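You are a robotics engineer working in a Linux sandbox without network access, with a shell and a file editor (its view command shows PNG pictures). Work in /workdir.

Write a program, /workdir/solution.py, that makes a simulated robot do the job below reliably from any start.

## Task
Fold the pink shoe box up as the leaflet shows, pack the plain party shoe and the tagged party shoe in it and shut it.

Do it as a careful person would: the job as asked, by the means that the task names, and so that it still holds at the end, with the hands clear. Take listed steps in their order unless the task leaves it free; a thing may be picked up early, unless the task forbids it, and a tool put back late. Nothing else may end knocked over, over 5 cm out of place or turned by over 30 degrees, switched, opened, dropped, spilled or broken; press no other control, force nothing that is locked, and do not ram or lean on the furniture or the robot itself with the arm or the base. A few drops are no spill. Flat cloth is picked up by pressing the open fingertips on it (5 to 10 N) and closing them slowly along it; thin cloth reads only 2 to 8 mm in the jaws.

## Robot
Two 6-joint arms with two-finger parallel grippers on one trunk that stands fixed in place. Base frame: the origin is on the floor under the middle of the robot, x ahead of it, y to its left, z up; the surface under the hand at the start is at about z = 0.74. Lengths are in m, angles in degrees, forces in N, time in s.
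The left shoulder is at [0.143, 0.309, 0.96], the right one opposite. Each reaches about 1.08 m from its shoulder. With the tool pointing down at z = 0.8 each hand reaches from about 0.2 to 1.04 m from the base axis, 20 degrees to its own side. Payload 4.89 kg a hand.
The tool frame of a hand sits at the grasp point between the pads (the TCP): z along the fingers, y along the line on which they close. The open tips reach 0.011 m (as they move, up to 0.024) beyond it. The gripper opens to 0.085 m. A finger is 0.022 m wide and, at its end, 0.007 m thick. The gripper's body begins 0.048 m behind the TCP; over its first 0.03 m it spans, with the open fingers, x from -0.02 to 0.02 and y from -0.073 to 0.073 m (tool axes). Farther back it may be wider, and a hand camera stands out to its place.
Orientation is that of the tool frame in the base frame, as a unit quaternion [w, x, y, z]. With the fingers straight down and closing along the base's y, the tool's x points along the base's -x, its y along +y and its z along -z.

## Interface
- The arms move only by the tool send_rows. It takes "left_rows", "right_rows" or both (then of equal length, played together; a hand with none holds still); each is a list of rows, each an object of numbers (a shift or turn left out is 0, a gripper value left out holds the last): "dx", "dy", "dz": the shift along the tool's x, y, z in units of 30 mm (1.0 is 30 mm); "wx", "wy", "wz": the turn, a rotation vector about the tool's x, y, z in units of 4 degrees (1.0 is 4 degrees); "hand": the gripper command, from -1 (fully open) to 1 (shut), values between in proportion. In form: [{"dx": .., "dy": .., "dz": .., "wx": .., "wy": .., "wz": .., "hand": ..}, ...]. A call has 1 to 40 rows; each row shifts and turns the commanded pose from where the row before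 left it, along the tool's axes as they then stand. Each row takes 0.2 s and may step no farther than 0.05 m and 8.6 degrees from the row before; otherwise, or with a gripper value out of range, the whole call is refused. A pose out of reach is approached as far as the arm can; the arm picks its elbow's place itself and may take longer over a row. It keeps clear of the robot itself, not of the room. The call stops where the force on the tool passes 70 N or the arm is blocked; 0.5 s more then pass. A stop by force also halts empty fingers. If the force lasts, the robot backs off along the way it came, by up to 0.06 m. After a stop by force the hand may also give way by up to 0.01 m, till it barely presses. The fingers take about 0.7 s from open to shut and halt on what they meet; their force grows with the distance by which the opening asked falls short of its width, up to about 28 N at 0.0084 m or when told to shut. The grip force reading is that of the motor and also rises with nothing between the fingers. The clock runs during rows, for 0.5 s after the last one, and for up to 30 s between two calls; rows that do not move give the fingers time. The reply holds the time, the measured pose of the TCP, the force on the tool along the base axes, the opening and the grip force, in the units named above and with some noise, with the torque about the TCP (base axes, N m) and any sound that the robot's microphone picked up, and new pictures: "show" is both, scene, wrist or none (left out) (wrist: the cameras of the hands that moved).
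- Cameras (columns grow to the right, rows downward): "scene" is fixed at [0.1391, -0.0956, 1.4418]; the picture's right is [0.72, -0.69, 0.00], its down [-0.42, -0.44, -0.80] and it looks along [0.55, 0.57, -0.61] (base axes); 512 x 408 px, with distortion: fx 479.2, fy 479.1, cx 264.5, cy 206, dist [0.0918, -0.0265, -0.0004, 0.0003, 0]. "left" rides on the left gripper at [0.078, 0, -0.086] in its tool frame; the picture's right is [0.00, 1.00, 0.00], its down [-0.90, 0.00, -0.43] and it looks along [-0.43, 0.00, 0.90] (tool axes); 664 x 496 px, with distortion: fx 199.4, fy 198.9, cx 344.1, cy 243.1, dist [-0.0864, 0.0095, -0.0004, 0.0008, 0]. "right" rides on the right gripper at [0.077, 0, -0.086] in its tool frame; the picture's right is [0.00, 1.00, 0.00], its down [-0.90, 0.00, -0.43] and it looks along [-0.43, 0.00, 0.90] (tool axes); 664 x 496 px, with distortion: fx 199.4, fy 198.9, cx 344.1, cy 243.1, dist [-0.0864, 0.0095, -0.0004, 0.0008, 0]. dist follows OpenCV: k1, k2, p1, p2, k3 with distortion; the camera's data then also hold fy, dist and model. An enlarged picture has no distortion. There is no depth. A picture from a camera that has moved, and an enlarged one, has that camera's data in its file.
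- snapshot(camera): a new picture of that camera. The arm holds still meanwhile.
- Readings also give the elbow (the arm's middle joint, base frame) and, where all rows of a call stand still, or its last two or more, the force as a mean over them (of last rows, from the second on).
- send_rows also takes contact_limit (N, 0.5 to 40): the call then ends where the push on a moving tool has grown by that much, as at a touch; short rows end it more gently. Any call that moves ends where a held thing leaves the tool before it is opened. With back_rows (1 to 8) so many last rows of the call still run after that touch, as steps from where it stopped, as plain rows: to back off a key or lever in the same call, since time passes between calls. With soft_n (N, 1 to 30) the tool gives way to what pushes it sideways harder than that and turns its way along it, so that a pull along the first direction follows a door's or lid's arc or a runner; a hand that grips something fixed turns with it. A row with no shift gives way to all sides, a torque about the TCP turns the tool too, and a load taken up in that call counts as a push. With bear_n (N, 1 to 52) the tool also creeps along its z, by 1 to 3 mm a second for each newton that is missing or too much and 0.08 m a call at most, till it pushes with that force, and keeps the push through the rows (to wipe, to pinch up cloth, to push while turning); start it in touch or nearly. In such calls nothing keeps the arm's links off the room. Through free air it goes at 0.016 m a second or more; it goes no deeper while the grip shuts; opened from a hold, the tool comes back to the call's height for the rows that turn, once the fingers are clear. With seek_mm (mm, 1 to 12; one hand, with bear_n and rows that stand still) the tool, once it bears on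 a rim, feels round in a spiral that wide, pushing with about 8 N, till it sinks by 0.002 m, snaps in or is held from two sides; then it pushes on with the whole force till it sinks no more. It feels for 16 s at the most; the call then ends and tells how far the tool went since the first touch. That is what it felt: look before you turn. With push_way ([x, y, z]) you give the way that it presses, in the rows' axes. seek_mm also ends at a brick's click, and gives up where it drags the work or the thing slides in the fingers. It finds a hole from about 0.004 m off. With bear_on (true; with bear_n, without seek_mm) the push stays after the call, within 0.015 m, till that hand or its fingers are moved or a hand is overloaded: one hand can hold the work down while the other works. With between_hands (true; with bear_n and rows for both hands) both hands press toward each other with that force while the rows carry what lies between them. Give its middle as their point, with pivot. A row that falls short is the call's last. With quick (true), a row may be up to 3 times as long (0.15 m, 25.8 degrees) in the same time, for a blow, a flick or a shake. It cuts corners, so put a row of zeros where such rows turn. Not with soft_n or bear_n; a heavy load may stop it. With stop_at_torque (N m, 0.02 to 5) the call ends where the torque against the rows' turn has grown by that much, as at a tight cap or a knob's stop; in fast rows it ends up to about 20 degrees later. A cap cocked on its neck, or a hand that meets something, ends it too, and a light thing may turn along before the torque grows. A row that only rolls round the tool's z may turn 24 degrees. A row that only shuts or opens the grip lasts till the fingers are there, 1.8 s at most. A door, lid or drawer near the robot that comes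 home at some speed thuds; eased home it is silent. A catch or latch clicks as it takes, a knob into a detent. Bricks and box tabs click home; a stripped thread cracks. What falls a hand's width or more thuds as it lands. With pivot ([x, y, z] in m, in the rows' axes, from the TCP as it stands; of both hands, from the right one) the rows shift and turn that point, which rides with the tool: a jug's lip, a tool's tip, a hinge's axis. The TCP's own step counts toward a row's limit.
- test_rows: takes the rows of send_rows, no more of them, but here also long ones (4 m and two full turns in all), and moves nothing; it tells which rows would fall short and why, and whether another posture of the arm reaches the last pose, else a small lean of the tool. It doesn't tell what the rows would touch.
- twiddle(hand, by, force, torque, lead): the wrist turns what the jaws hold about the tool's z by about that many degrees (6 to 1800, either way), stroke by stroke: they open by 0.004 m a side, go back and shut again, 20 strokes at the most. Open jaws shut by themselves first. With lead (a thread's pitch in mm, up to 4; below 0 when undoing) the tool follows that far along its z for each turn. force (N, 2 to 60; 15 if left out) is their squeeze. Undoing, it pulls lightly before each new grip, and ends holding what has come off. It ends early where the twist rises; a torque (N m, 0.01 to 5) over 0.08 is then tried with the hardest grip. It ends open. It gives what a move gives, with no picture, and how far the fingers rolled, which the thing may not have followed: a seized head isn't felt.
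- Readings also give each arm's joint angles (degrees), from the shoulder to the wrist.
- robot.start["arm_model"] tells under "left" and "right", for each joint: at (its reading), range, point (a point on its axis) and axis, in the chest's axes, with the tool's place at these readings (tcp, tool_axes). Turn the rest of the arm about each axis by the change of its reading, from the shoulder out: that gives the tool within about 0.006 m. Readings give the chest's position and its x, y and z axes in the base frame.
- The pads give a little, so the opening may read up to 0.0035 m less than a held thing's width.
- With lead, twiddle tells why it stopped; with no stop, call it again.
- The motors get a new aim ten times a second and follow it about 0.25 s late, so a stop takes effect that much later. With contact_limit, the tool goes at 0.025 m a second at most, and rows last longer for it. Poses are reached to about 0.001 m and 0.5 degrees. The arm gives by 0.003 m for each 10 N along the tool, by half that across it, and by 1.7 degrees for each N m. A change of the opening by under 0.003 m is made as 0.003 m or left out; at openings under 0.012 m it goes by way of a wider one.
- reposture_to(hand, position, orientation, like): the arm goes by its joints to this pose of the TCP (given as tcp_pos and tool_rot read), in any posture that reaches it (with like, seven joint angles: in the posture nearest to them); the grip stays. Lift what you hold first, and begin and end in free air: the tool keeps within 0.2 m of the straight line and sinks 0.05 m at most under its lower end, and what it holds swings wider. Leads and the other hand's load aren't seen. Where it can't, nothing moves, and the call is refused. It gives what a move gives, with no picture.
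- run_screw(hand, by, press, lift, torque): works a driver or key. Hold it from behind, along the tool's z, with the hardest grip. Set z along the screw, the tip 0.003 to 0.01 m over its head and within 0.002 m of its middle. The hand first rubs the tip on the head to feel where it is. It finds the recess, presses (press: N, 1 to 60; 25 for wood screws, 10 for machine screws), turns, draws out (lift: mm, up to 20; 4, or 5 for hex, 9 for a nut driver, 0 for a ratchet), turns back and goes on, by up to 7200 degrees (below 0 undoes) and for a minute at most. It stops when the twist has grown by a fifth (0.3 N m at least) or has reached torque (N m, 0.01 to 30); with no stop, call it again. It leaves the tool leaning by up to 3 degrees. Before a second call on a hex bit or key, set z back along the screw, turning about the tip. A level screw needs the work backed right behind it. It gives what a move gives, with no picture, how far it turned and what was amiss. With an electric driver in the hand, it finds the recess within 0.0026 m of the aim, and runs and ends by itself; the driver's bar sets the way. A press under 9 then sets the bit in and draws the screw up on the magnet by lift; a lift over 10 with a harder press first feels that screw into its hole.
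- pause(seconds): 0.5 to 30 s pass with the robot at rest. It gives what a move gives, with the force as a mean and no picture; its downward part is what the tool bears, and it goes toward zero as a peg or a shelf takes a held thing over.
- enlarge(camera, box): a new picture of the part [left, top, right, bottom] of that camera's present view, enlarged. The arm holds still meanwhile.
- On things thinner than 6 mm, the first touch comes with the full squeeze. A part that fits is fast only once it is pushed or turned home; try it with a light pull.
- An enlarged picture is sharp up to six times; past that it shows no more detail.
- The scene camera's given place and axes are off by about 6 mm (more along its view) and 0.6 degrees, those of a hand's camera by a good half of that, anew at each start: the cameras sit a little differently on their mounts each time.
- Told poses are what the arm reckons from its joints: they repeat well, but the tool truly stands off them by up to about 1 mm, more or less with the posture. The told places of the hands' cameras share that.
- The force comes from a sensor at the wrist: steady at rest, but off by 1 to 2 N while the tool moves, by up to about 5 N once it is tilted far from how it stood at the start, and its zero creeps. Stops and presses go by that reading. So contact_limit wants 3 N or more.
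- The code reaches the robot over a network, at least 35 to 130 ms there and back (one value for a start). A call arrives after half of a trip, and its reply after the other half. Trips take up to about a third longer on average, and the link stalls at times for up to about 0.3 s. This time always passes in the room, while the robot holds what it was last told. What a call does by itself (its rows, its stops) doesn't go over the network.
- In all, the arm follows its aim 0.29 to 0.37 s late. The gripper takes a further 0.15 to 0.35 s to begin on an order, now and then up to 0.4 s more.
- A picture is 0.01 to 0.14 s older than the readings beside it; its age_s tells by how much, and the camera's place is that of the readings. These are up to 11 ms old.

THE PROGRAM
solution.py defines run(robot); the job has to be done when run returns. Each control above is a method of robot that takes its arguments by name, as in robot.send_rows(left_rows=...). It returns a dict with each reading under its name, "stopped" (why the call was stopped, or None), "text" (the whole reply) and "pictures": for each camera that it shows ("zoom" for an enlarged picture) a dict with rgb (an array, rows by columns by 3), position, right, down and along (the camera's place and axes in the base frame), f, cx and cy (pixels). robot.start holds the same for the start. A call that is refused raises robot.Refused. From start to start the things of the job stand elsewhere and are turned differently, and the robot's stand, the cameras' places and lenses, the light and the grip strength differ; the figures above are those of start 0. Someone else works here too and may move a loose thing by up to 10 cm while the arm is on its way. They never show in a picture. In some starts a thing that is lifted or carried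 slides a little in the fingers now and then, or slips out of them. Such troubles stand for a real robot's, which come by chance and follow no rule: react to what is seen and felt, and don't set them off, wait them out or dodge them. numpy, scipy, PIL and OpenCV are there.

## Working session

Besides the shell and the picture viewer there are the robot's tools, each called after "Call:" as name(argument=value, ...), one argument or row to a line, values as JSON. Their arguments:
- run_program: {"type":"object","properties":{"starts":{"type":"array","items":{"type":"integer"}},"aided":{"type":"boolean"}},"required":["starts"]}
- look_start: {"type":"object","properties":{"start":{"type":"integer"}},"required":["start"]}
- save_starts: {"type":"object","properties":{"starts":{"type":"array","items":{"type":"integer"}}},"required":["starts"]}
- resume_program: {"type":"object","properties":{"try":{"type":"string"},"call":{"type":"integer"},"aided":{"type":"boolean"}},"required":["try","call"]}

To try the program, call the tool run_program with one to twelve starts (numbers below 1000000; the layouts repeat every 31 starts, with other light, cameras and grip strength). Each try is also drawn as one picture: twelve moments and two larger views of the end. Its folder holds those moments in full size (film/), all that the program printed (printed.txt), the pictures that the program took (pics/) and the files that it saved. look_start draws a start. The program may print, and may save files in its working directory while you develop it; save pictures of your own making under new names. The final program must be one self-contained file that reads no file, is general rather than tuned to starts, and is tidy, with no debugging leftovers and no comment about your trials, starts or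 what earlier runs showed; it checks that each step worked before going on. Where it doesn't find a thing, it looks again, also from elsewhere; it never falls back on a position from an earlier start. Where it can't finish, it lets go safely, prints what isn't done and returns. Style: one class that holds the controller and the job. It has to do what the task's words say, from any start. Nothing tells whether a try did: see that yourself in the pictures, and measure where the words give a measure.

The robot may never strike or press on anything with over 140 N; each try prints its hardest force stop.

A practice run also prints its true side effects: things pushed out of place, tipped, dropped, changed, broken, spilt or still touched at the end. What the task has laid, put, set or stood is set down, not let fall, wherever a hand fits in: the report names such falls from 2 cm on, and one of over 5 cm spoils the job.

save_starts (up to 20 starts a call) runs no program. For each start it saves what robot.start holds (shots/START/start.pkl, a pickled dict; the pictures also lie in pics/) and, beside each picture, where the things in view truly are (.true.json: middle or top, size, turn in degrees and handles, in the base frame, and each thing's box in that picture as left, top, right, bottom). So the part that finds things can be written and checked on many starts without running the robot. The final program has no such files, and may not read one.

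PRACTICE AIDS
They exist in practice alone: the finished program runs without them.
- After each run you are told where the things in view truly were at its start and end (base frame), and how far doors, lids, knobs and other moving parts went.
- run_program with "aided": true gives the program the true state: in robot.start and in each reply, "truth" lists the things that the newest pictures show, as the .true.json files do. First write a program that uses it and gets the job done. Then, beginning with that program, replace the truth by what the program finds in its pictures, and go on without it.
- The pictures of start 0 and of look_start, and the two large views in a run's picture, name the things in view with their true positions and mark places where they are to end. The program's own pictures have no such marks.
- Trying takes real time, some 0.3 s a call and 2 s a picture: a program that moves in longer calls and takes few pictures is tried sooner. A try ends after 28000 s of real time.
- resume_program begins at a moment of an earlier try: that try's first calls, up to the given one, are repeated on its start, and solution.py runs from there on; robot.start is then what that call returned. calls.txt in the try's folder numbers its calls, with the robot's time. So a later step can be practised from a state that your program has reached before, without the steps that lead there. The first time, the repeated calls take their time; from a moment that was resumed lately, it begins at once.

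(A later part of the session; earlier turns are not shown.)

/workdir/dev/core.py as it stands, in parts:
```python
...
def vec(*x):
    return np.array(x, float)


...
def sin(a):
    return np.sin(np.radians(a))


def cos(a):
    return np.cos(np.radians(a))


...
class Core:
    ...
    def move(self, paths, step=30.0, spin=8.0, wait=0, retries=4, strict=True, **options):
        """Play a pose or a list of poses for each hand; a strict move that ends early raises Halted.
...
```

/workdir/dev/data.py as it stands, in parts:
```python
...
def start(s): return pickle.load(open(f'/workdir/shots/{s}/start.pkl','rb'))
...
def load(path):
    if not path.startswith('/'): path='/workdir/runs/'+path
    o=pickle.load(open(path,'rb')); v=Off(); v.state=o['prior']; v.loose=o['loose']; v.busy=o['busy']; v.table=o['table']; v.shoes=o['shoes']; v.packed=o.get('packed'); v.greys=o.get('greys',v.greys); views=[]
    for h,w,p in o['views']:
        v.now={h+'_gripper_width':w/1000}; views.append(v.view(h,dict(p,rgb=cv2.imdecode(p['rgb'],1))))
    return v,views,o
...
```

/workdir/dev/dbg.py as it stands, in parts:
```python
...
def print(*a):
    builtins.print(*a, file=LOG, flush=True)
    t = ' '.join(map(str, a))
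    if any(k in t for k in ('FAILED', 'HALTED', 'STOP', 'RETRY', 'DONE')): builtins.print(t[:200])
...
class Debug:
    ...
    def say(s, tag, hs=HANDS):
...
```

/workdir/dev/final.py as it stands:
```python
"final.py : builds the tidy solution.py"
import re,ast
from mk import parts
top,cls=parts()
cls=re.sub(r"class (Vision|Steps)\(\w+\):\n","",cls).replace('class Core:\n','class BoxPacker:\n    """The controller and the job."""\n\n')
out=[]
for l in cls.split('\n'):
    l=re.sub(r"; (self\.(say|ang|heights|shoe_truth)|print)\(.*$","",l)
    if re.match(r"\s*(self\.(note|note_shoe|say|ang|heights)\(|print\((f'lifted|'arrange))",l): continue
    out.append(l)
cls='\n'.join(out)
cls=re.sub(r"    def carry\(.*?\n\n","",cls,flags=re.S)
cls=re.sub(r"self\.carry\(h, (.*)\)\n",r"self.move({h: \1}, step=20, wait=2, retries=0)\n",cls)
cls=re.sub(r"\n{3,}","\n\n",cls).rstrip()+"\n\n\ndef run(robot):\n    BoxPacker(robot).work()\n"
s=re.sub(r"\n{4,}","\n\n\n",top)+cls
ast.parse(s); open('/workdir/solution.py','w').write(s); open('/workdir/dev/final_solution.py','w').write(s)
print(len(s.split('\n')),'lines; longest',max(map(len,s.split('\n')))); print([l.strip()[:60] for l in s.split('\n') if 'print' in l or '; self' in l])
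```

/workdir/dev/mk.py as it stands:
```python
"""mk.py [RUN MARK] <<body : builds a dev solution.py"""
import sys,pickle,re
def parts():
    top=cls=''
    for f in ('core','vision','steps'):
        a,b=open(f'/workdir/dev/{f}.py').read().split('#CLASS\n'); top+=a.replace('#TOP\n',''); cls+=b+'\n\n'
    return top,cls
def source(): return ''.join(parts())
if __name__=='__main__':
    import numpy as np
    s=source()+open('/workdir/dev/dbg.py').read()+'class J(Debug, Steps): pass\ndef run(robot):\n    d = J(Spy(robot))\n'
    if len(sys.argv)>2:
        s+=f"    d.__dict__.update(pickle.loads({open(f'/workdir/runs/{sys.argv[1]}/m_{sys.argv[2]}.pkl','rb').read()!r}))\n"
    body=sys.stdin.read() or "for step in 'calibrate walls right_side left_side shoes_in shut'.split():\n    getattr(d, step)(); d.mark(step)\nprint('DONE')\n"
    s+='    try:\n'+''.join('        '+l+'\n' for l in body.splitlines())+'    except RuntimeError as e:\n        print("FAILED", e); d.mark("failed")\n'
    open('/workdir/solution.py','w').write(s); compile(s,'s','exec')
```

View /workdir/runs/081_start44/film.png

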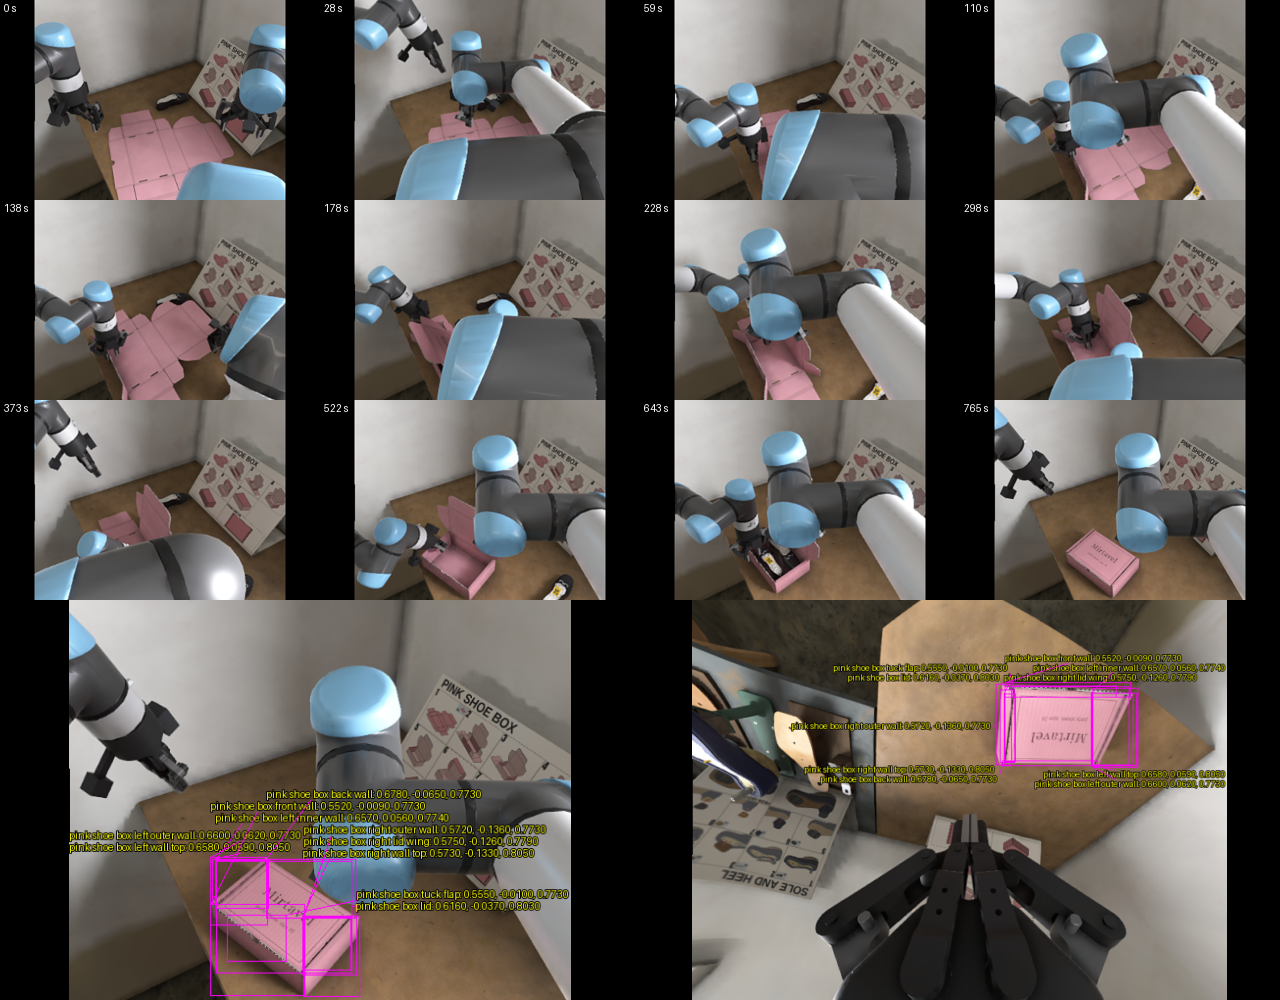

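```bash
cd /workdir/runs; grep -h -E "lifted|tuck \||TUCK|T=|NEAR|excess" 081_start*/log.txt | cut -c1-200; ls 081_start44 | head -30
```

```text
lifted 18.8 [-17.4  -1.5  13.5] centre 0.9 low -0.3
lifted 14.5 [-0.7 -6.9 13.3] centre 0.1 low 0.1
lifted 15.5 [-0.1  2.7  0.5] centre 0.8 low -0.3
[278] tuck |l [ 45 0 198] F[-1 -4 2] w2.9
[284] look 662/779 min0.83 d[25.5 -0.4] ERR[ 0.7 -0.1] 0.4 T=41(43)
[302] tuck |l [-39 20 139] F[-6 -1 5] w51.1 |r [ 80 -10 37] F[ 4 -1 -0] w0.0
[303] tuck |l [-36 20 114] F[-8 -1 6] w31.7 |r [ 81 -10 37] F[ 6 -0 -0] w0.0
[304] tuck |l [-40 20 93] F[-5 -1 4] w34.6 |r [ 81 -10 37] F[ 5 -0 -1] w0.0
[313] look 674/775 min0.84 d[-3.5 -0.7] ERR[0.9 0.3] 0.7 LW=87(88) L=87 RW=89(88) T=82
excess [np.int64(0), np.int64(0)]
lifted 16.9 [-17.8   1.4  12.5] centre 0.6 low -0.8
lifted 15.2 [ 1.  -1.7  1.5] centre 1.3 low -0.9
lifted 15.0 [-0.4  3.   0.8] centre 0.6 low -0.6
[265] tuck |l [ 45 -1 199] F[0 4 4] w3.1
[271] look 618/764 min0.76 d[25.7 0. ] ERR[0.8 0.9] -0.7 T=42(44)
[289] tuck |l [-39 20 139] F[-5 1 6] w50.7 |r [ 80 -10 37] F[ 3 -1 -0] w0.0
[290] tuck |l [-36 20 114] F[-7 2 5] w30.8 |r [ 81 -10 37] F[ 5 -1 -0] w0.0
[291] tuck |l [-41 20 93] F[-4 1 4] w34.7 |r [ 81 -10 37] F[ 4 -1 0] w0.0
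[300] look 698/783 min0.85 d[-3.2 0.8] ERR[-0.4 0.7] -0.1 LW=89(88) L=87 RW=65(89) T=82
excess [np.int64(0), np.int64(0)]
lifted 17.3 [-13.7   0.2   9. ] centre -0.7 low 1.0
lifted 14.9 [-0.1 -1.2  1.1] centre 0.1 low -0.4
lifted 14.2 [-0.7  2.5  0.6] centre 0.2 low -0.6
[275] tuck |l [ 45 -0 198] F[3 0 1] w2.9
[281] look 594/674 min0.87 d[25. -0.8] ERR[-0.5 0.6] 0.6 T=43(44)
[299] tuck |l [-39 20 139] F[-3 1 5] w50.8 |r [ 81 -10 37] F[3 1 1] w0.0
[300] tuck |l [-35 20 114] F[-4 0 4] w30.7 |r [ 82 -10 38] F[4 0 1] w0.0
[301] tuck |l [-41 20 93] F[-3 0 3] w36.5 |r [ 82 -10 38] F[ 4 -0 1] w0.0
[310] look 637/779 min0.80 d[-2.7 -0.8] ERR[-0.9 0. ] 0.8 LW=88(88) L=88 RW=64(88) T=82
excess [np.int64(0), np.int64(0)]
lifted 17.7 [-16.7  -0.2  11.5] centre -0.9 low -0.7
[135] look 702/733 min0.95 d[ 0.2 -0.3] ERR[-0.7 -0.4] -0.2 RI=2(1) RO=0(1) RT=1(1)
lifted 14.5 [ 1.1 -2.   1.4] centre -1.5 low -0.6
lifted 16.4 [0.5 1.1 0.8] centre 0.3 low -0.7
[303] tuck |l [ 45 -0 197] F[-2 5 1] w2.9
[309] look 635/747 min0.78 d[25.4 0.6] ERR[-0.9 -0.9] 0.1 T=44(43)
[312] look 264/345 min0.76 d[ 0.3 -0.6] ERR[-0.6 -1.5] 0.5 T=34(43)
[327] tuck |l [-39 20 138] F[-5 1 6] w50.8 |r [80 -9 37] F[ 1 -0 2] w0.0
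[328] tuck |l [-35 20 114] F[-5 1 5] w30.8 |r [81 -9 37] F[ 3 -1 2] w0.0
[329] tuck |l [-41 20 93] F[-3 1 5] w34.7 |r [81 -9 37] F[ 3 -1 2] w0.0
[338] look 696/798 min0.84 d[-4.4 -0.3] ERR[-1.4 -0.6] 0.0 LW=89(88) L=87(90) RW=64(88) T=82
excess [np.int64(0), np.int64(0)]
b_017.pkl
b_020.pkl
b_040.pkl
b_042.pkl
b_045.pkl
b_053.pkl
b_056.pkl
b_085.pkl
b_087.pkl
b_090.pkl
b_098.pkl
b_101.pkl
b_105.pkl
b_111.pkl
b_117.pkl
b_133.pkl
b_135.pkl
b_138.pkl
b_142.pkl
b_168.pkl
b_170.pkl
b_173.pkl
b_181.pkl
b_184.pkl
b_188.pkl
b_194.pkl
b_200.pkl
b_226.pkl
b_228.pkl
b_231.pkl
```

```bash
cd /workdir; python3 - <<'EOF'
import pickle
b=pickle.load(open('runs/081_start44/b_117.pkl','rb'))
print(b.keys()); 
st=dict(b['state']); 
pickle.dump(dict(state=st, loose=b['loose'], busy=b['busy'], table=b['table'], shoes=b['shoes'], packed=b['packed'], greys=b['greys']), open('runs/081_start44/m_x.pkl','wb'))
EOF
cat dev/drop.sh
python3 dev/mk.py 081_start44 x <<'EOF'
d.say('STOP start')
p, R = d.aim['right']; d.gap['right'] = 0
r = 58.2
for a in np.r_[1:4, 4:10:1.5, 10:31:2.5]:
    d.move({'right': (p + d.axes @ vec(0, r * (1 - cos(a)), r * sin(a)), R, 0)}, strict=False)
    d.say(f'STOP a={a}')
EOF
```

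```text
dict_keys(['views', 'prior', 'loose', 'busy', 'table', 'shoes', 'packed', 'greys', 'truth', 'things', 'scans', 'state'])
# drop.sh RUN MARK HAND FRACTION : lets the shoe go once at a point of the carry
python3 /workdir/dev/mk.py $1 $2 <<EOT
todo = ['$3']
def carry(h, path):
    if h in todo:
        todo.clear(); k = int($4); f = $4 - k
        p = path[k][0] + f * (path[min(k + 1, len(path) - 1)][0] - path[k][0])
        R = swing(path[k][1], path[min(k + 1, len(path) - 1)][1], 20)[round(20 * f)].as_matrix()
        d.move({h: path[:k + 1] + [(p, R, 0)]}, step=20, retries=0); d.grip(h, 56, 1); d.grip(h, 0, 3)
        raise Halted('test')
    d.move({h: path}, step=20, wait=2, retries=0)
d.carry = carry
d.shoes_in(); d.mark('shoes_in'); print('DONE')
EOT
```

Call:
resume_program(
  try="081_start44",
  call=123,
  aided=true,
)

```text
start 44: the program ran to its end; ended at 313 s after 16 calls; force stops 0; side effects: shoebox is still touched; shoebox right inner is still touched; picture: runs/082_start44/film.png
truly, at the start (base frame, m): pink shoe box middle [0.664, -0.038, 0.741], turned -149.0 degrees; plain party shoe middle [0.977, -0.06, 0.76], turned -42.0 degrees; pink shoe box inside top [0.666, -0.042, 0.743], turned -149.0 degrees; tagged party shoe middle [0.592, -0.371, 0.76], turned -30.0 degrees; pink shoe box front wall middle [0.613, 0.048, 0.741], turned to 0.0 degrees (shut 90.0, open 0.0); pink shoe box right lid wing middle [0.664, -0.273, 0.741], turned to 0.0 degrees (shut 90.0, open 0.0); pink shoe box right front ear middle [0.496, -0.023, 0.741], turned to -0.0 degrees (shut 90.0, open 0.0); pink shoe box right back ear middle [0.598, -0.193, 0.741], turned to 0.0 degrees (shut 90.0, open 0.0); pink shoe box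 left front ear middle [0.73, 0.117, 0.741], turned to -0.0 degrees (shut 90.0, open 0.0); pink shoe box lid middle [0.766, -0.209, 0.741], turned to -0.0 degrees (shut 90.0, open 0.0); pink shoe box tuck flap middle [0.815, -0.291, 0.741], turned to -0.0 degrees (shut 90.0, open 0.0); pink shoe box right outer wall middle [0.544, -0.11, 0.741], turned to 0.0 degrees (shut 90.0, open 0.0); pink shoe box back wall middle [0.716, -0.125, 0.741], turned to -0.0 degrees (shut 90.0, open 0.0); steel shank middle [0.522, -0.56, 0.779], turned 135.0 degrees; pink shoe box right wall top middle [0.514, -0.128, 0.741], turned to 0.0 degrees (shut 90.0, open 0.0); pink shoe box left outer wall middle [0.784, 0.034, 0.741], turned to 0.0 degrees (shut 90.0, open 0.0)
truly, at the end (base frame, m): pink shoe box middle [0.648, 0.008, 0.741], turned -136.0 degrees; plain party shoe middle [0.977, -0.06, 0.76], turned -42.0 degrees; pink shoe box inside top [0.651, 0.005, 0.743], turned -136.0 degrees; tagged party shoe middle [0.592, -0.371, 0.76], turned -30.0 degrees; pink shoe box right inner wall middle [0.499, -0.134, 0.757], turned to 14.1 degrees (shut 90.0, open 0.0); pink shoe box front wall middle [0.598, 0.06, 0.773], turned to 84.4 degrees (shut 90.0, open 0.0); pink shoe box right wall top middle [0.522, -0.113, 0.742], turned to 12.7 degrees (shut 90.0, open 0.0); pink shoe box back wall middle [0.699, -0.045, 0.773], turned to 81.5 degrees (shut 90.0, open 0.0); pink shoe box left outer wall middle [0.749, 0.105, 0.742], turned to 0.1 degrees (shut 90.0, open 0.0); pink shoe box right outer wall middle [0.547, -0.089, 0.741], turned to -0.0 degrees (shut 90.0, open 0.0); pink shoe box left front ear middle [0.684, 0.162, 0.77], turned to -27.0 degrees (shut 90.0, open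 0.0); pink shoe box left back ear middle [0.805, 0.034, 0.769], turned to -32.2 degrees (shut 90.0, open 0.0); pink shoe box left wall top middle [0.774, 0.129, 0.742], turned to -0.7 degrees (shut 90.0, open 0.0); pink shoe box lid middle [0.709, -0.055, 0.871], turned to 0.1 degrees (shut 90.0, open 0.0); pink shoe box right front ear middle [0.545, -0.033, 0.775], turned to 94.5 degrees (shut 90.0, open 0.0); pink shoe box right back ear middle [0.602, -0.095, 0.776], turned to 91.5 degrees (shut 90.0, open 0.0)
truly, parts that move: pink shoe box front wall turns from 90 (shut) to 0 (open) degrees: 0 at the start, 0 to 153 on the way, 84.4 at the end; pink shoe box right lid wing turns from 90 (shut) to 0 (open) degrees: 0 at the start, 0 to 2.5 on the way, 0.8 at the end; pink shoe box right front ear turns from 90 (shut) to 0 (open) degrees: -0 at the start, -52.2 to 158.4 on the way, 94.5 at the end; pink shoe box right back ear turns from 90 (shut) to 0 (open) degrees: 0 at the start, -61.6 to 154.1 on the way, 91.5 at the end; pink shoe box left front ear turns from 90 (shut) to 0 (open) degrees: -0 at the start, -52.2 to -0 on the way, -27 at the end; pink shoe box lid turns from 90 (shut) to 0 (open) degrees: -0 at the start, -4.1 to 10 on the way, 0.1 at the end; pink shoe box tuck flap turns from 90 (shut) to 0 (open) degrees: -0 at the start, -1 to 2.3 on the way, 1.4 at the end; pink shoe box right outer wall turns from 90 (shut) to 0 (open) degrees: 0 at the start, 0 to 1.2 on the way, -0 at the end
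[0] STOP start |l [-4 40 5] F[-8 -4 40] w0.0 |r [ -4 -249 -0] F[ 0 -15 6] w0.0
[1] STOP a=1.0 |l [-3 40 5] F[-7 -4 39] w0.0 |r [ -4 -249 -0] F[ 1 -15 3] w0.0
[2] STOP a=2.0 |l [-3 40 5] F[-7 -3 40] w0.0 |r [ -4 -249 0] F[ 1 -14 1] w0.0
[3] STOP a=3.0 |l [-3 40 5] F[-7 -3 39] w0.0 |r [ -4 -249 1] F[ 0 -14 1] w0.0
[4] STOP a=4.0 |l [-3 40 5] F[-7 -3 40] w0.0 |r [ -4 -249 2] F[ 1 -14 1] w0.0
[5] STOP a=5.5 |l [-3 40 5] F[-7 -3 40] w0.0 |r [ -4 -249 3] F[ 1 -14 1] w0.0
[6] STOP a=7.0 |l [-3 40 5] F[-7 -3 39] w0.0 |r [ -4 -249 5] F[ 1 -14 1] w0.0
[7] STOP a=8.5 |l [-3 40 5] F[-7 -2 40] w0.0 |r [ -4 -248 7] F[ 0 -14 1] w0.0
[8] STOP a=10.0 |l [-3 40 5] F[-7 -2 39] w0.0 |r [ -4 -248 8] F[ 0 -14 1] w0.0
[9] STOP a=12.5 |l [-3 40 5] F[-7 -2 39] w0.0 |r [ -4 -248 11] F[ 0 -14 2] w0.0
[10] STOP a=15.0 |l [-3 40 5] F[-7 -2 39] w0.0 |r [ -4 -247 13] F[ 0 -13 2] w0.0
[11] STOP a=17.5 |l [-3 40 5] F[-7 -2 39] w0.0 |r [ -4 -246 16] F[ -0 -14 2] w0.0
[12] STOP a=20.0 |l [-3 40 5] F[-6 -1 39] w0.0 |r [ -4 -246 18] F[ -0 -14 3] w0.0
[13] STOP a=22.5 |l [-3 41 5] F[-6 -2 39] w0.0 |r [ -4 -245 21] F[ -1 -15 3] w0.0
[14] STOP a=25.0 |l [-3 41 5] F[-6 -1 39] w0.0 |r [ -4 -244 24] F[ -0 -15 4] w0.0
[15] STOP a=27.5 |l [-3 41 5] F[-6 -2 39] w0.0 |r [ -4 -243 26] F[ -1 -15 4] w0.0
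[16] STOP a=30.0 |l [-3 41 5] F[-6 -1 39] w0.0 |r [ -4 -242 29] F[ -2 -16 5] w0.0
```

```bash
cd /workdir; cat > solution.py <<'EOF'
def run(robot):
    print(robot.start['text'][:900])
EOF
```

```text
(no output)
```

Call:
resume_program(
  try="081_start44",
  call=124,
)

```text
start 44: the program ran to its end; ended at 302 s after 0 calls; force stops 1, the hardest at 70 N; side effects: shoebox is still touched; picture: runs/083_start44/film.png
truly, at the start (base frame, m): pink shoe box middle [0.664, -0.038, 0.741], turned -149.0 degrees; plain party shoe middle [0.977, -0.06, 0.76], turned -42.0 degrees; pink shoe box inside top [0.666, -0.042, 0.743], turned -149.0 degrees; tagged party shoe middle [0.592, -0.371, 0.76], turned -30.0 degrees; pink shoe box front wall middle [0.613, 0.048, 0.741], turned to 0.0 degrees (shut 90.0, open 0.0); pink shoe box right lid wing middle [0.664, -0.273, 0.741], turned to 0.0 degrees (shut 90.0, open 0.0); pink shoe box right front ear middle [0.496, -0.023, 0.741], turned to -0.0 degrees (shut 90.0, open 0.0); pink shoe box right back ear middle [0.598, -0.193, 0.741], turned to 0.0 degrees (shut 90.0, open 0.0); pink shoe box left front ear middle [0.73, 0.117, 0.741], turned to -0.0 degrees (shut 90.0, open 0.0); pink shoe box lid middle [0.766, -0.209, 0.741], turned to -0.0 degrees (shut 90.0, open 0.0); pink shoe box tuck flap middle [0.815, -0.291, 0.741], turned to -0.0 degrees (shut 90.0, open 0.0); pink shoe box right outer wall middle [0.544, -0.11, 0.741], turned to 0.0 degrees (shut 90.0, open 0.0); pink shoe box back wall middle [0.716, -0.125, 0.741], turned to -0.0 degrees (shut 90.0, open 0.0); steel shank middle [0.522, -0.56, 0.779], turned 135.0 degrees; pink shoe box right wall top middle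 [0.514, -0.128, 0.741], turned to 0.0 degrees (shut 90.0, open 0.0); pink shoe box left outer wall middle [0.784, 0.034, 0.741], turned to 0.0 degrees (shut 90.0, open 0.0)
truly, at the end (base frame, m): pink shoe box middle [0.649, 0.009, 0.741], turned -136.0 degrees; plain party shoe middle [0.977, -0.06, 0.76], turned -42.0 degrees; pink shoe box inside top [0.652, 0.006, 0.743], turned -136.0 degrees; tagged party shoe middle [0.592, -0.371, 0.76], turned -30.0 degrees; pink shoe box right inner wall middle [0.499, -0.136, 0.744], turned to 1.1 degrees (shut 90.0, open 0.0); pink shoe box front wall middle [0.599, 0.061, 0.773], turned to 84.4 degrees (shut 90.0, open 0.0); pink shoe box back wall middle [0.7, -0.044, 0.773], turned to 81.6 degrees (shut 90.0, open 0.0); pink shoe box left outer wall middle [0.75, 0.106, 0.742], turned to 0.1 degrees (shut 90.0, open 0.0); pink shoe box right outer wall middle [0.549, -0.088, 0.742], turned to 0.7 degrees (shut 90.0, open 0.0); pink shoe box left front ear middle [0.685, 0.163, 0.77], turned to -27.0 degrees (shut 90.0, open 0.0); pink shoe box left back ear middle [0.806, 0.036, 0.769], turned to -32.2 degrees (shut 90.0, open 0.0); pink shoe box left wall top middle [0.775, 0.13, 0.742], turned to -0.7 degrees (shut 90.0, open 0.0); pink shoe box lid middle [0.71, -0.054, 0.871], turned to 0.1 degrees (shut 90.0, open 0.0); pink shoe box right front ear middle [0.547, -0.032, 0.775], turned to 94.4 degrees (shut 90.0, open 0.0); pink shoe box right back ear middle [0.604, -0.094, 0.776], turned to 91.4 degrees (shut 90.0, open 0.0); pink shoe box left lid wing middle [0.797, 0.03, 0.873], turned to 0.7 degrees (shut 90.0, open 0.0)
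truly, parts that move: pink shoe box front wall turns from 90 (shut) to 0 (open) degrees: 0 at the start, 0 to 84.4 on the way, 84.4 at the end; pink shoe box right lid wing turns from 90 (shut) to 0 (open) degrees: 0 at the start, 0 to 0 on the way, 0 at the end; pink shoe box right front ear turns from 90 (shut) to 0 (open) degrees: -0 at the start, -0 to 94.5 on the way, 94.4 at the end; pink shoe box right back ear turns from 90 (shut) to 0 (open) degrees: 0 at the start, 0 to 91.5 on the way, 91.4 at the end; pink shoe box left front ear turns from 90 (shut) to 0 (open) degrees: -0 at the start, -27 to -0 on the way, -27 at the end; pink shoe box lid turns from 90 (shut) to 0 (open) degrees: -0 at the start, -0 to 0.1 on the way, 0.1 at the end; pink shoe box tuck flap turns from 90 (shut) to 0 (open) degrees: -0 at the start, -0 to -0 on the way, -0 at the end; pink shoe box right outer wall turns from 90 (shut) to 0 (open) degrees: 0 at the start, 0 to 0.7 on the way, 0.7 at the end
clock: 302.1
left_tcp_pos: [0.6783, 0.0432, 0.7685]
left_tool_rot: [0.052, 0.92, 0.371, -0.113]
left_force: [-0.6, 2.2, 5.4]
left_ft_torque: [-0.1, -0.13, 0.05]
left_gripper_width: 0.0
left_gripper_force: 27.7
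left_joint angles: [16.4, 47.3, 0.0, 79.3, 120.1, 77.3, -120.5]
left_elbow: [0.3581, 0.3251, 1.248]
right_tcp_pos: [0.4654, -0.1598, 0.7733]
right_tool_rot: [-0.005, -0.371, 0.929, -0.002]
right_force: [0.1, -0.3, 0.6]
right_ft_torque: [0.02, 0.05, 0.02]
right_gripper_width: 0.0
right_gripper_force: 30.0
right_joint angles: [16.7, 22.6, 0.0, 126.4, 148.5, 90.3, -26.8]
right_elbow: [0.2151, -0.3659, 1.3521]
right joints allow a turn about the tool's z of: [200.0, -140.0]
chest position: [-0.0002, -0.0001, 0.96]
chest axes: [[1.0, 0.0, 0.0002], [0.0, 1.0, 0.0001], [-0.0002, -0.0001, 1.0]]
stops so far: 1, the hardest at 70 N
stopped in row 11 (left hand): the force on the tool passed
```

```bash
cd /workdir/dev; python3 final.py; python3 -m pyflakes ../solution.py 2>&1 | head; awk 'length>130{print NR": "length}' ../solution.py; grep -n -E "^\s*#|say|note|truth|debug" ../solution.py
```

```text
1201 lines; longest 141
["print('The box is folded, packed and shut.')", 'print(f\'Stopped: {error}. Not done: {", ".join(name for _, n']
python3.13: No module named pyflakes
393: 135
407: 134
511: 134
537: 132
710: 137
788: 135
789: 141
937: 133
1014: 135
1180: 138
169:    # Moving the hands
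319:    # Seeing
589:    # Handling the card
732:    # Folding the tray
904:    # Packing the shoes
1053:    # Shutting the lid
1153:    # The job
```

```bash
cd /workdir/dev; awk 'length>120{print NR": "$0}' ../solution.py; python3 - <<'EOF'
import ast,re
s=open('/workdir/solution.py').read(); t=ast.parse(s)
names=[n.name for n in ast.walk(t) if isinstance(n,ast.FunctionDef)]
print([n for n in set(names) if len(re.findall(r'\b'+n+r'\b',s))<2])
for f in ast.walk(t):
    if isinstance(f,ast.FunctionDef):
        st={n.id for n in ast.walk(f) if isinstance(n,ast.Name) and isinstance(n.ctx,ast.Store)}|{a.arg for a in f.args.args}
        ld={n.id for n in ast.walk(f) if isinstance(n,ast.Name) and isinstance(n.ctx,ast.Load)}
        if st-ld-{'_'}: print(f.name, st-ld-{'_'})
EOF
```

```text
118:     return {'stuffing': np.array([(x, y, 33) for x in (-70, -61, -52, -43, -34, -27, 15, 22) for y in (-10, -3, 3, 10)]),
202:         """By how much a pose takes a wrist too far from its shoulder, and too near to it, to the other and to the room's wall."""
262:                     return self.move({h: p[head:] for h, p in paths.items()}, step, spin, wait, retries - 1, strict, **options)
337:         finger = vec((20 + spread, 10), (60 + spread, 55), (260 + spread, 170), (250 + spread, 270), (0, 270), (0, slot),
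393:             total += cv2.mean(view['evidence'], mask)[0] * cv2.countNonZero(mask) + 300 * sample(view['cut'], pixels[None, EARS]).sum()
399:         beyond = cv2.distanceTransform(1 - self.silhouette(view, self.faces(state, view, points, normals)), cv2.DIST_L2, 3)
403:         """The outline points where the card is seen to end, the pixels and normals there, and how many should be seen."""
405:         pixels, ahead, beyond = (self.faces(state, view, points + step, normals) for step in (0, np.cross(normals, outs), outs))
407:         across *= np.sign(((beyond - pixels) * across).sum(1, keepdims=True)) / (np.linalg.norm(across, axis=1, keepdims=True) + 1e-9)
409:         due = (sample(self.silhouette(view, pixels), near) == (1, 0, 0)).all(1) & (sample(view['fair'], near)[:, 0] > 0.9)
415:         fall *= (tint[:, :-12] > 0.14) & (tint[:, 12:] < 0.55 * tint[:, :-12]) & (light[:, :-12] > 45) & (light[:, 12:] > 0)
440:             slopes = np.column_stack([(np.concatenate(misfit(x + step)) - errors) * 20 for step in 0.05 * np.eye(len(x))])
444:                 change = -np.linalg.solve(weighted @ slopes + np.diag(sigma ** -2), weighted @ errors + (x - first) / sigma ** 2)
455:         state = max((climb(score, {**self.state, **{key: self.state[key] + d for key, d in zip(PLACE, offset)}}, steps, 2)
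511:         scores = np.concatenate([self.shoe_score(views, part, quorum, 3) for part in np.array_split(places, len(places) // 5000 + 1)])
537:             depth = np.minimum(np.minimum(u - edges['front'], edges['back'] - u), np.minimum(v - edges['right'], edges['left'] - v))
547:         spots = np.array([*product(np.arange(table['front'], 380, 16), np.arange(table['right'], table['left'], 16), [0])])
550:         places = [(*spot, heading, 0) for spot in spots[side * v > np.where(u > 160, 40, 120)] for heading in range(0, 360, 20)]
576:                     self.move({h: self.viewpoint(side, vec(50, 60 * side, 180) - 60 * axes[:, 0], axes)}, wait=2, strict=False)
626:         """The pose in which the shut fingertips touch the card at a point of its middle plane, from the normal's side."""
710:         shoes = np.reshape([place[:3] + k * turn(Z, place[3]) @ U for place in self.shoes.values() for k in (-62, -20, 20, 58)], (-1, 3))
718:             strain = np.ravel([self.strain(side, (origin + axes @ (tip - 24 * tool(*leans)[:, 2]), axes @ tool(*leans), 0))
721:             overhang = np.maximum((table['front'] + 120 - u, u - back, v + left - table['left'], table['right'] + right - v), 0)
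722:             bearing = np.mean([np.degrees(np.arctan2(*(origin - shoulder)[1::-1])) for shoulder in self.shoulders.values()])
724:             return -(away @ np.minimum(away, 4) + (crowding @ crowding + strain @ strain) / 50 + overhang @ overhang / 10)
736:         hinge, hook = min(((vec(-69, 30 + slew, 1.3), turn(Z, -slew) @ tool(-35, 0, 270)) for slew in (0, 15, 30, 45, 55)),
741:         self.approach(lambda: {'left': self.pose((-152, 0, 90), lifter), 'right': self.pose(spot + (0, -20, 87), holder)})
788:         back = [self.push_arc(hinge, U, Z, 52, [a], tool(np.interp(a, (85, 140), (45, 15)), -30, 120))[0] for a in range(150, 79, -10)]
789:         self.move({'right': back + [self.pose((130, -190, 70), tool(30, -30, 120)), self.pose((90, -250, 190), tool(0, -30, 150))]}, step=20)
855:             add(108.3 * out + 1.3 * Z + 63.2 * way(outer) + 6.7 * way(outer + top) + radius * way(facing), facing, *hand)
901:             self.achieve(lambda: self.fold_ear(side, end, name), lambda: self.stands(name, 50), f'the {name} does not stay in')
916:             poses = (self.holding(place, tool(-lean, -cant)), self.holding(place + (0, 0, 50, 0, 0), tool(-lean, -cant), back=60),
928:         self.arrange((620, 0, -42), [(-80, 230, -170, 170)], [(-1, (-29, -8, 100), 0, -15), (1, (-25, 235, 58), -40, 0)])
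937:         places = [(u, v, z, heading, pitch) for u, v, heading in product(range(-90, 51, 14), range(-168, 169, 14), range(0, 360, 20))
943:         """Look for a shoe on its side of the table, from several places if need be; draw the box away from one beside it."""
963:         """Hover over a shoe, one on the table until it is seen where it was expected; returns its place and the stance."""
992:         A shoe that is almost out of reach, and is taken by its heel, or that does not go in, is set down beside the box.
1010:             self.move({h: [self.holding(step, hand) for step in (way[:1] if remote else way[::-1])]}, step=20, retries=0)
1014:         self.move({h: [self.holding(place + (0, 0, 42, 0, 0), hand, 54), self.holding(place + (-10, 0, 88, 0, 0), hand, 54)]}, step=15)
1109:         """Take the lid over from the wings, back the box with the right hand and steer the flap behind the front wall."""
1119:         self.move({'right': [self.pose((-90, -200, 140), tool(-33, -18, 200)), self.pose((20, -200, 150), tool(0, -8, 270)),
1120:                              self.pose((115, -170, 110), stop), self.pose((105, -10, 60), stop), self.pose((97, -10, 38), stop)]})
1158:                      [(-1, (285, -140, 150), 4, -51), (-1, (87, -30, 51), 45, -30), (1, (-15, -20, 100), -20, 0)], back=-12)
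1179:         self.arrange((575, -10, -22), [], [(1, (-160, 120, 190), -50, 8), (1, (-88, 97, 112), -70, 0), (1, (35, 0, 198), -91, 0),
1180:                                            (-1, (-105, -150, 130), -45, -10), (-1, (95, -10, 60), 8, -10)], left=430, right=155, depth=15)
['__init__', 'run']
retreat {'side'}
see {'self'}
shape {'self'}
silhouette {'self'}
```

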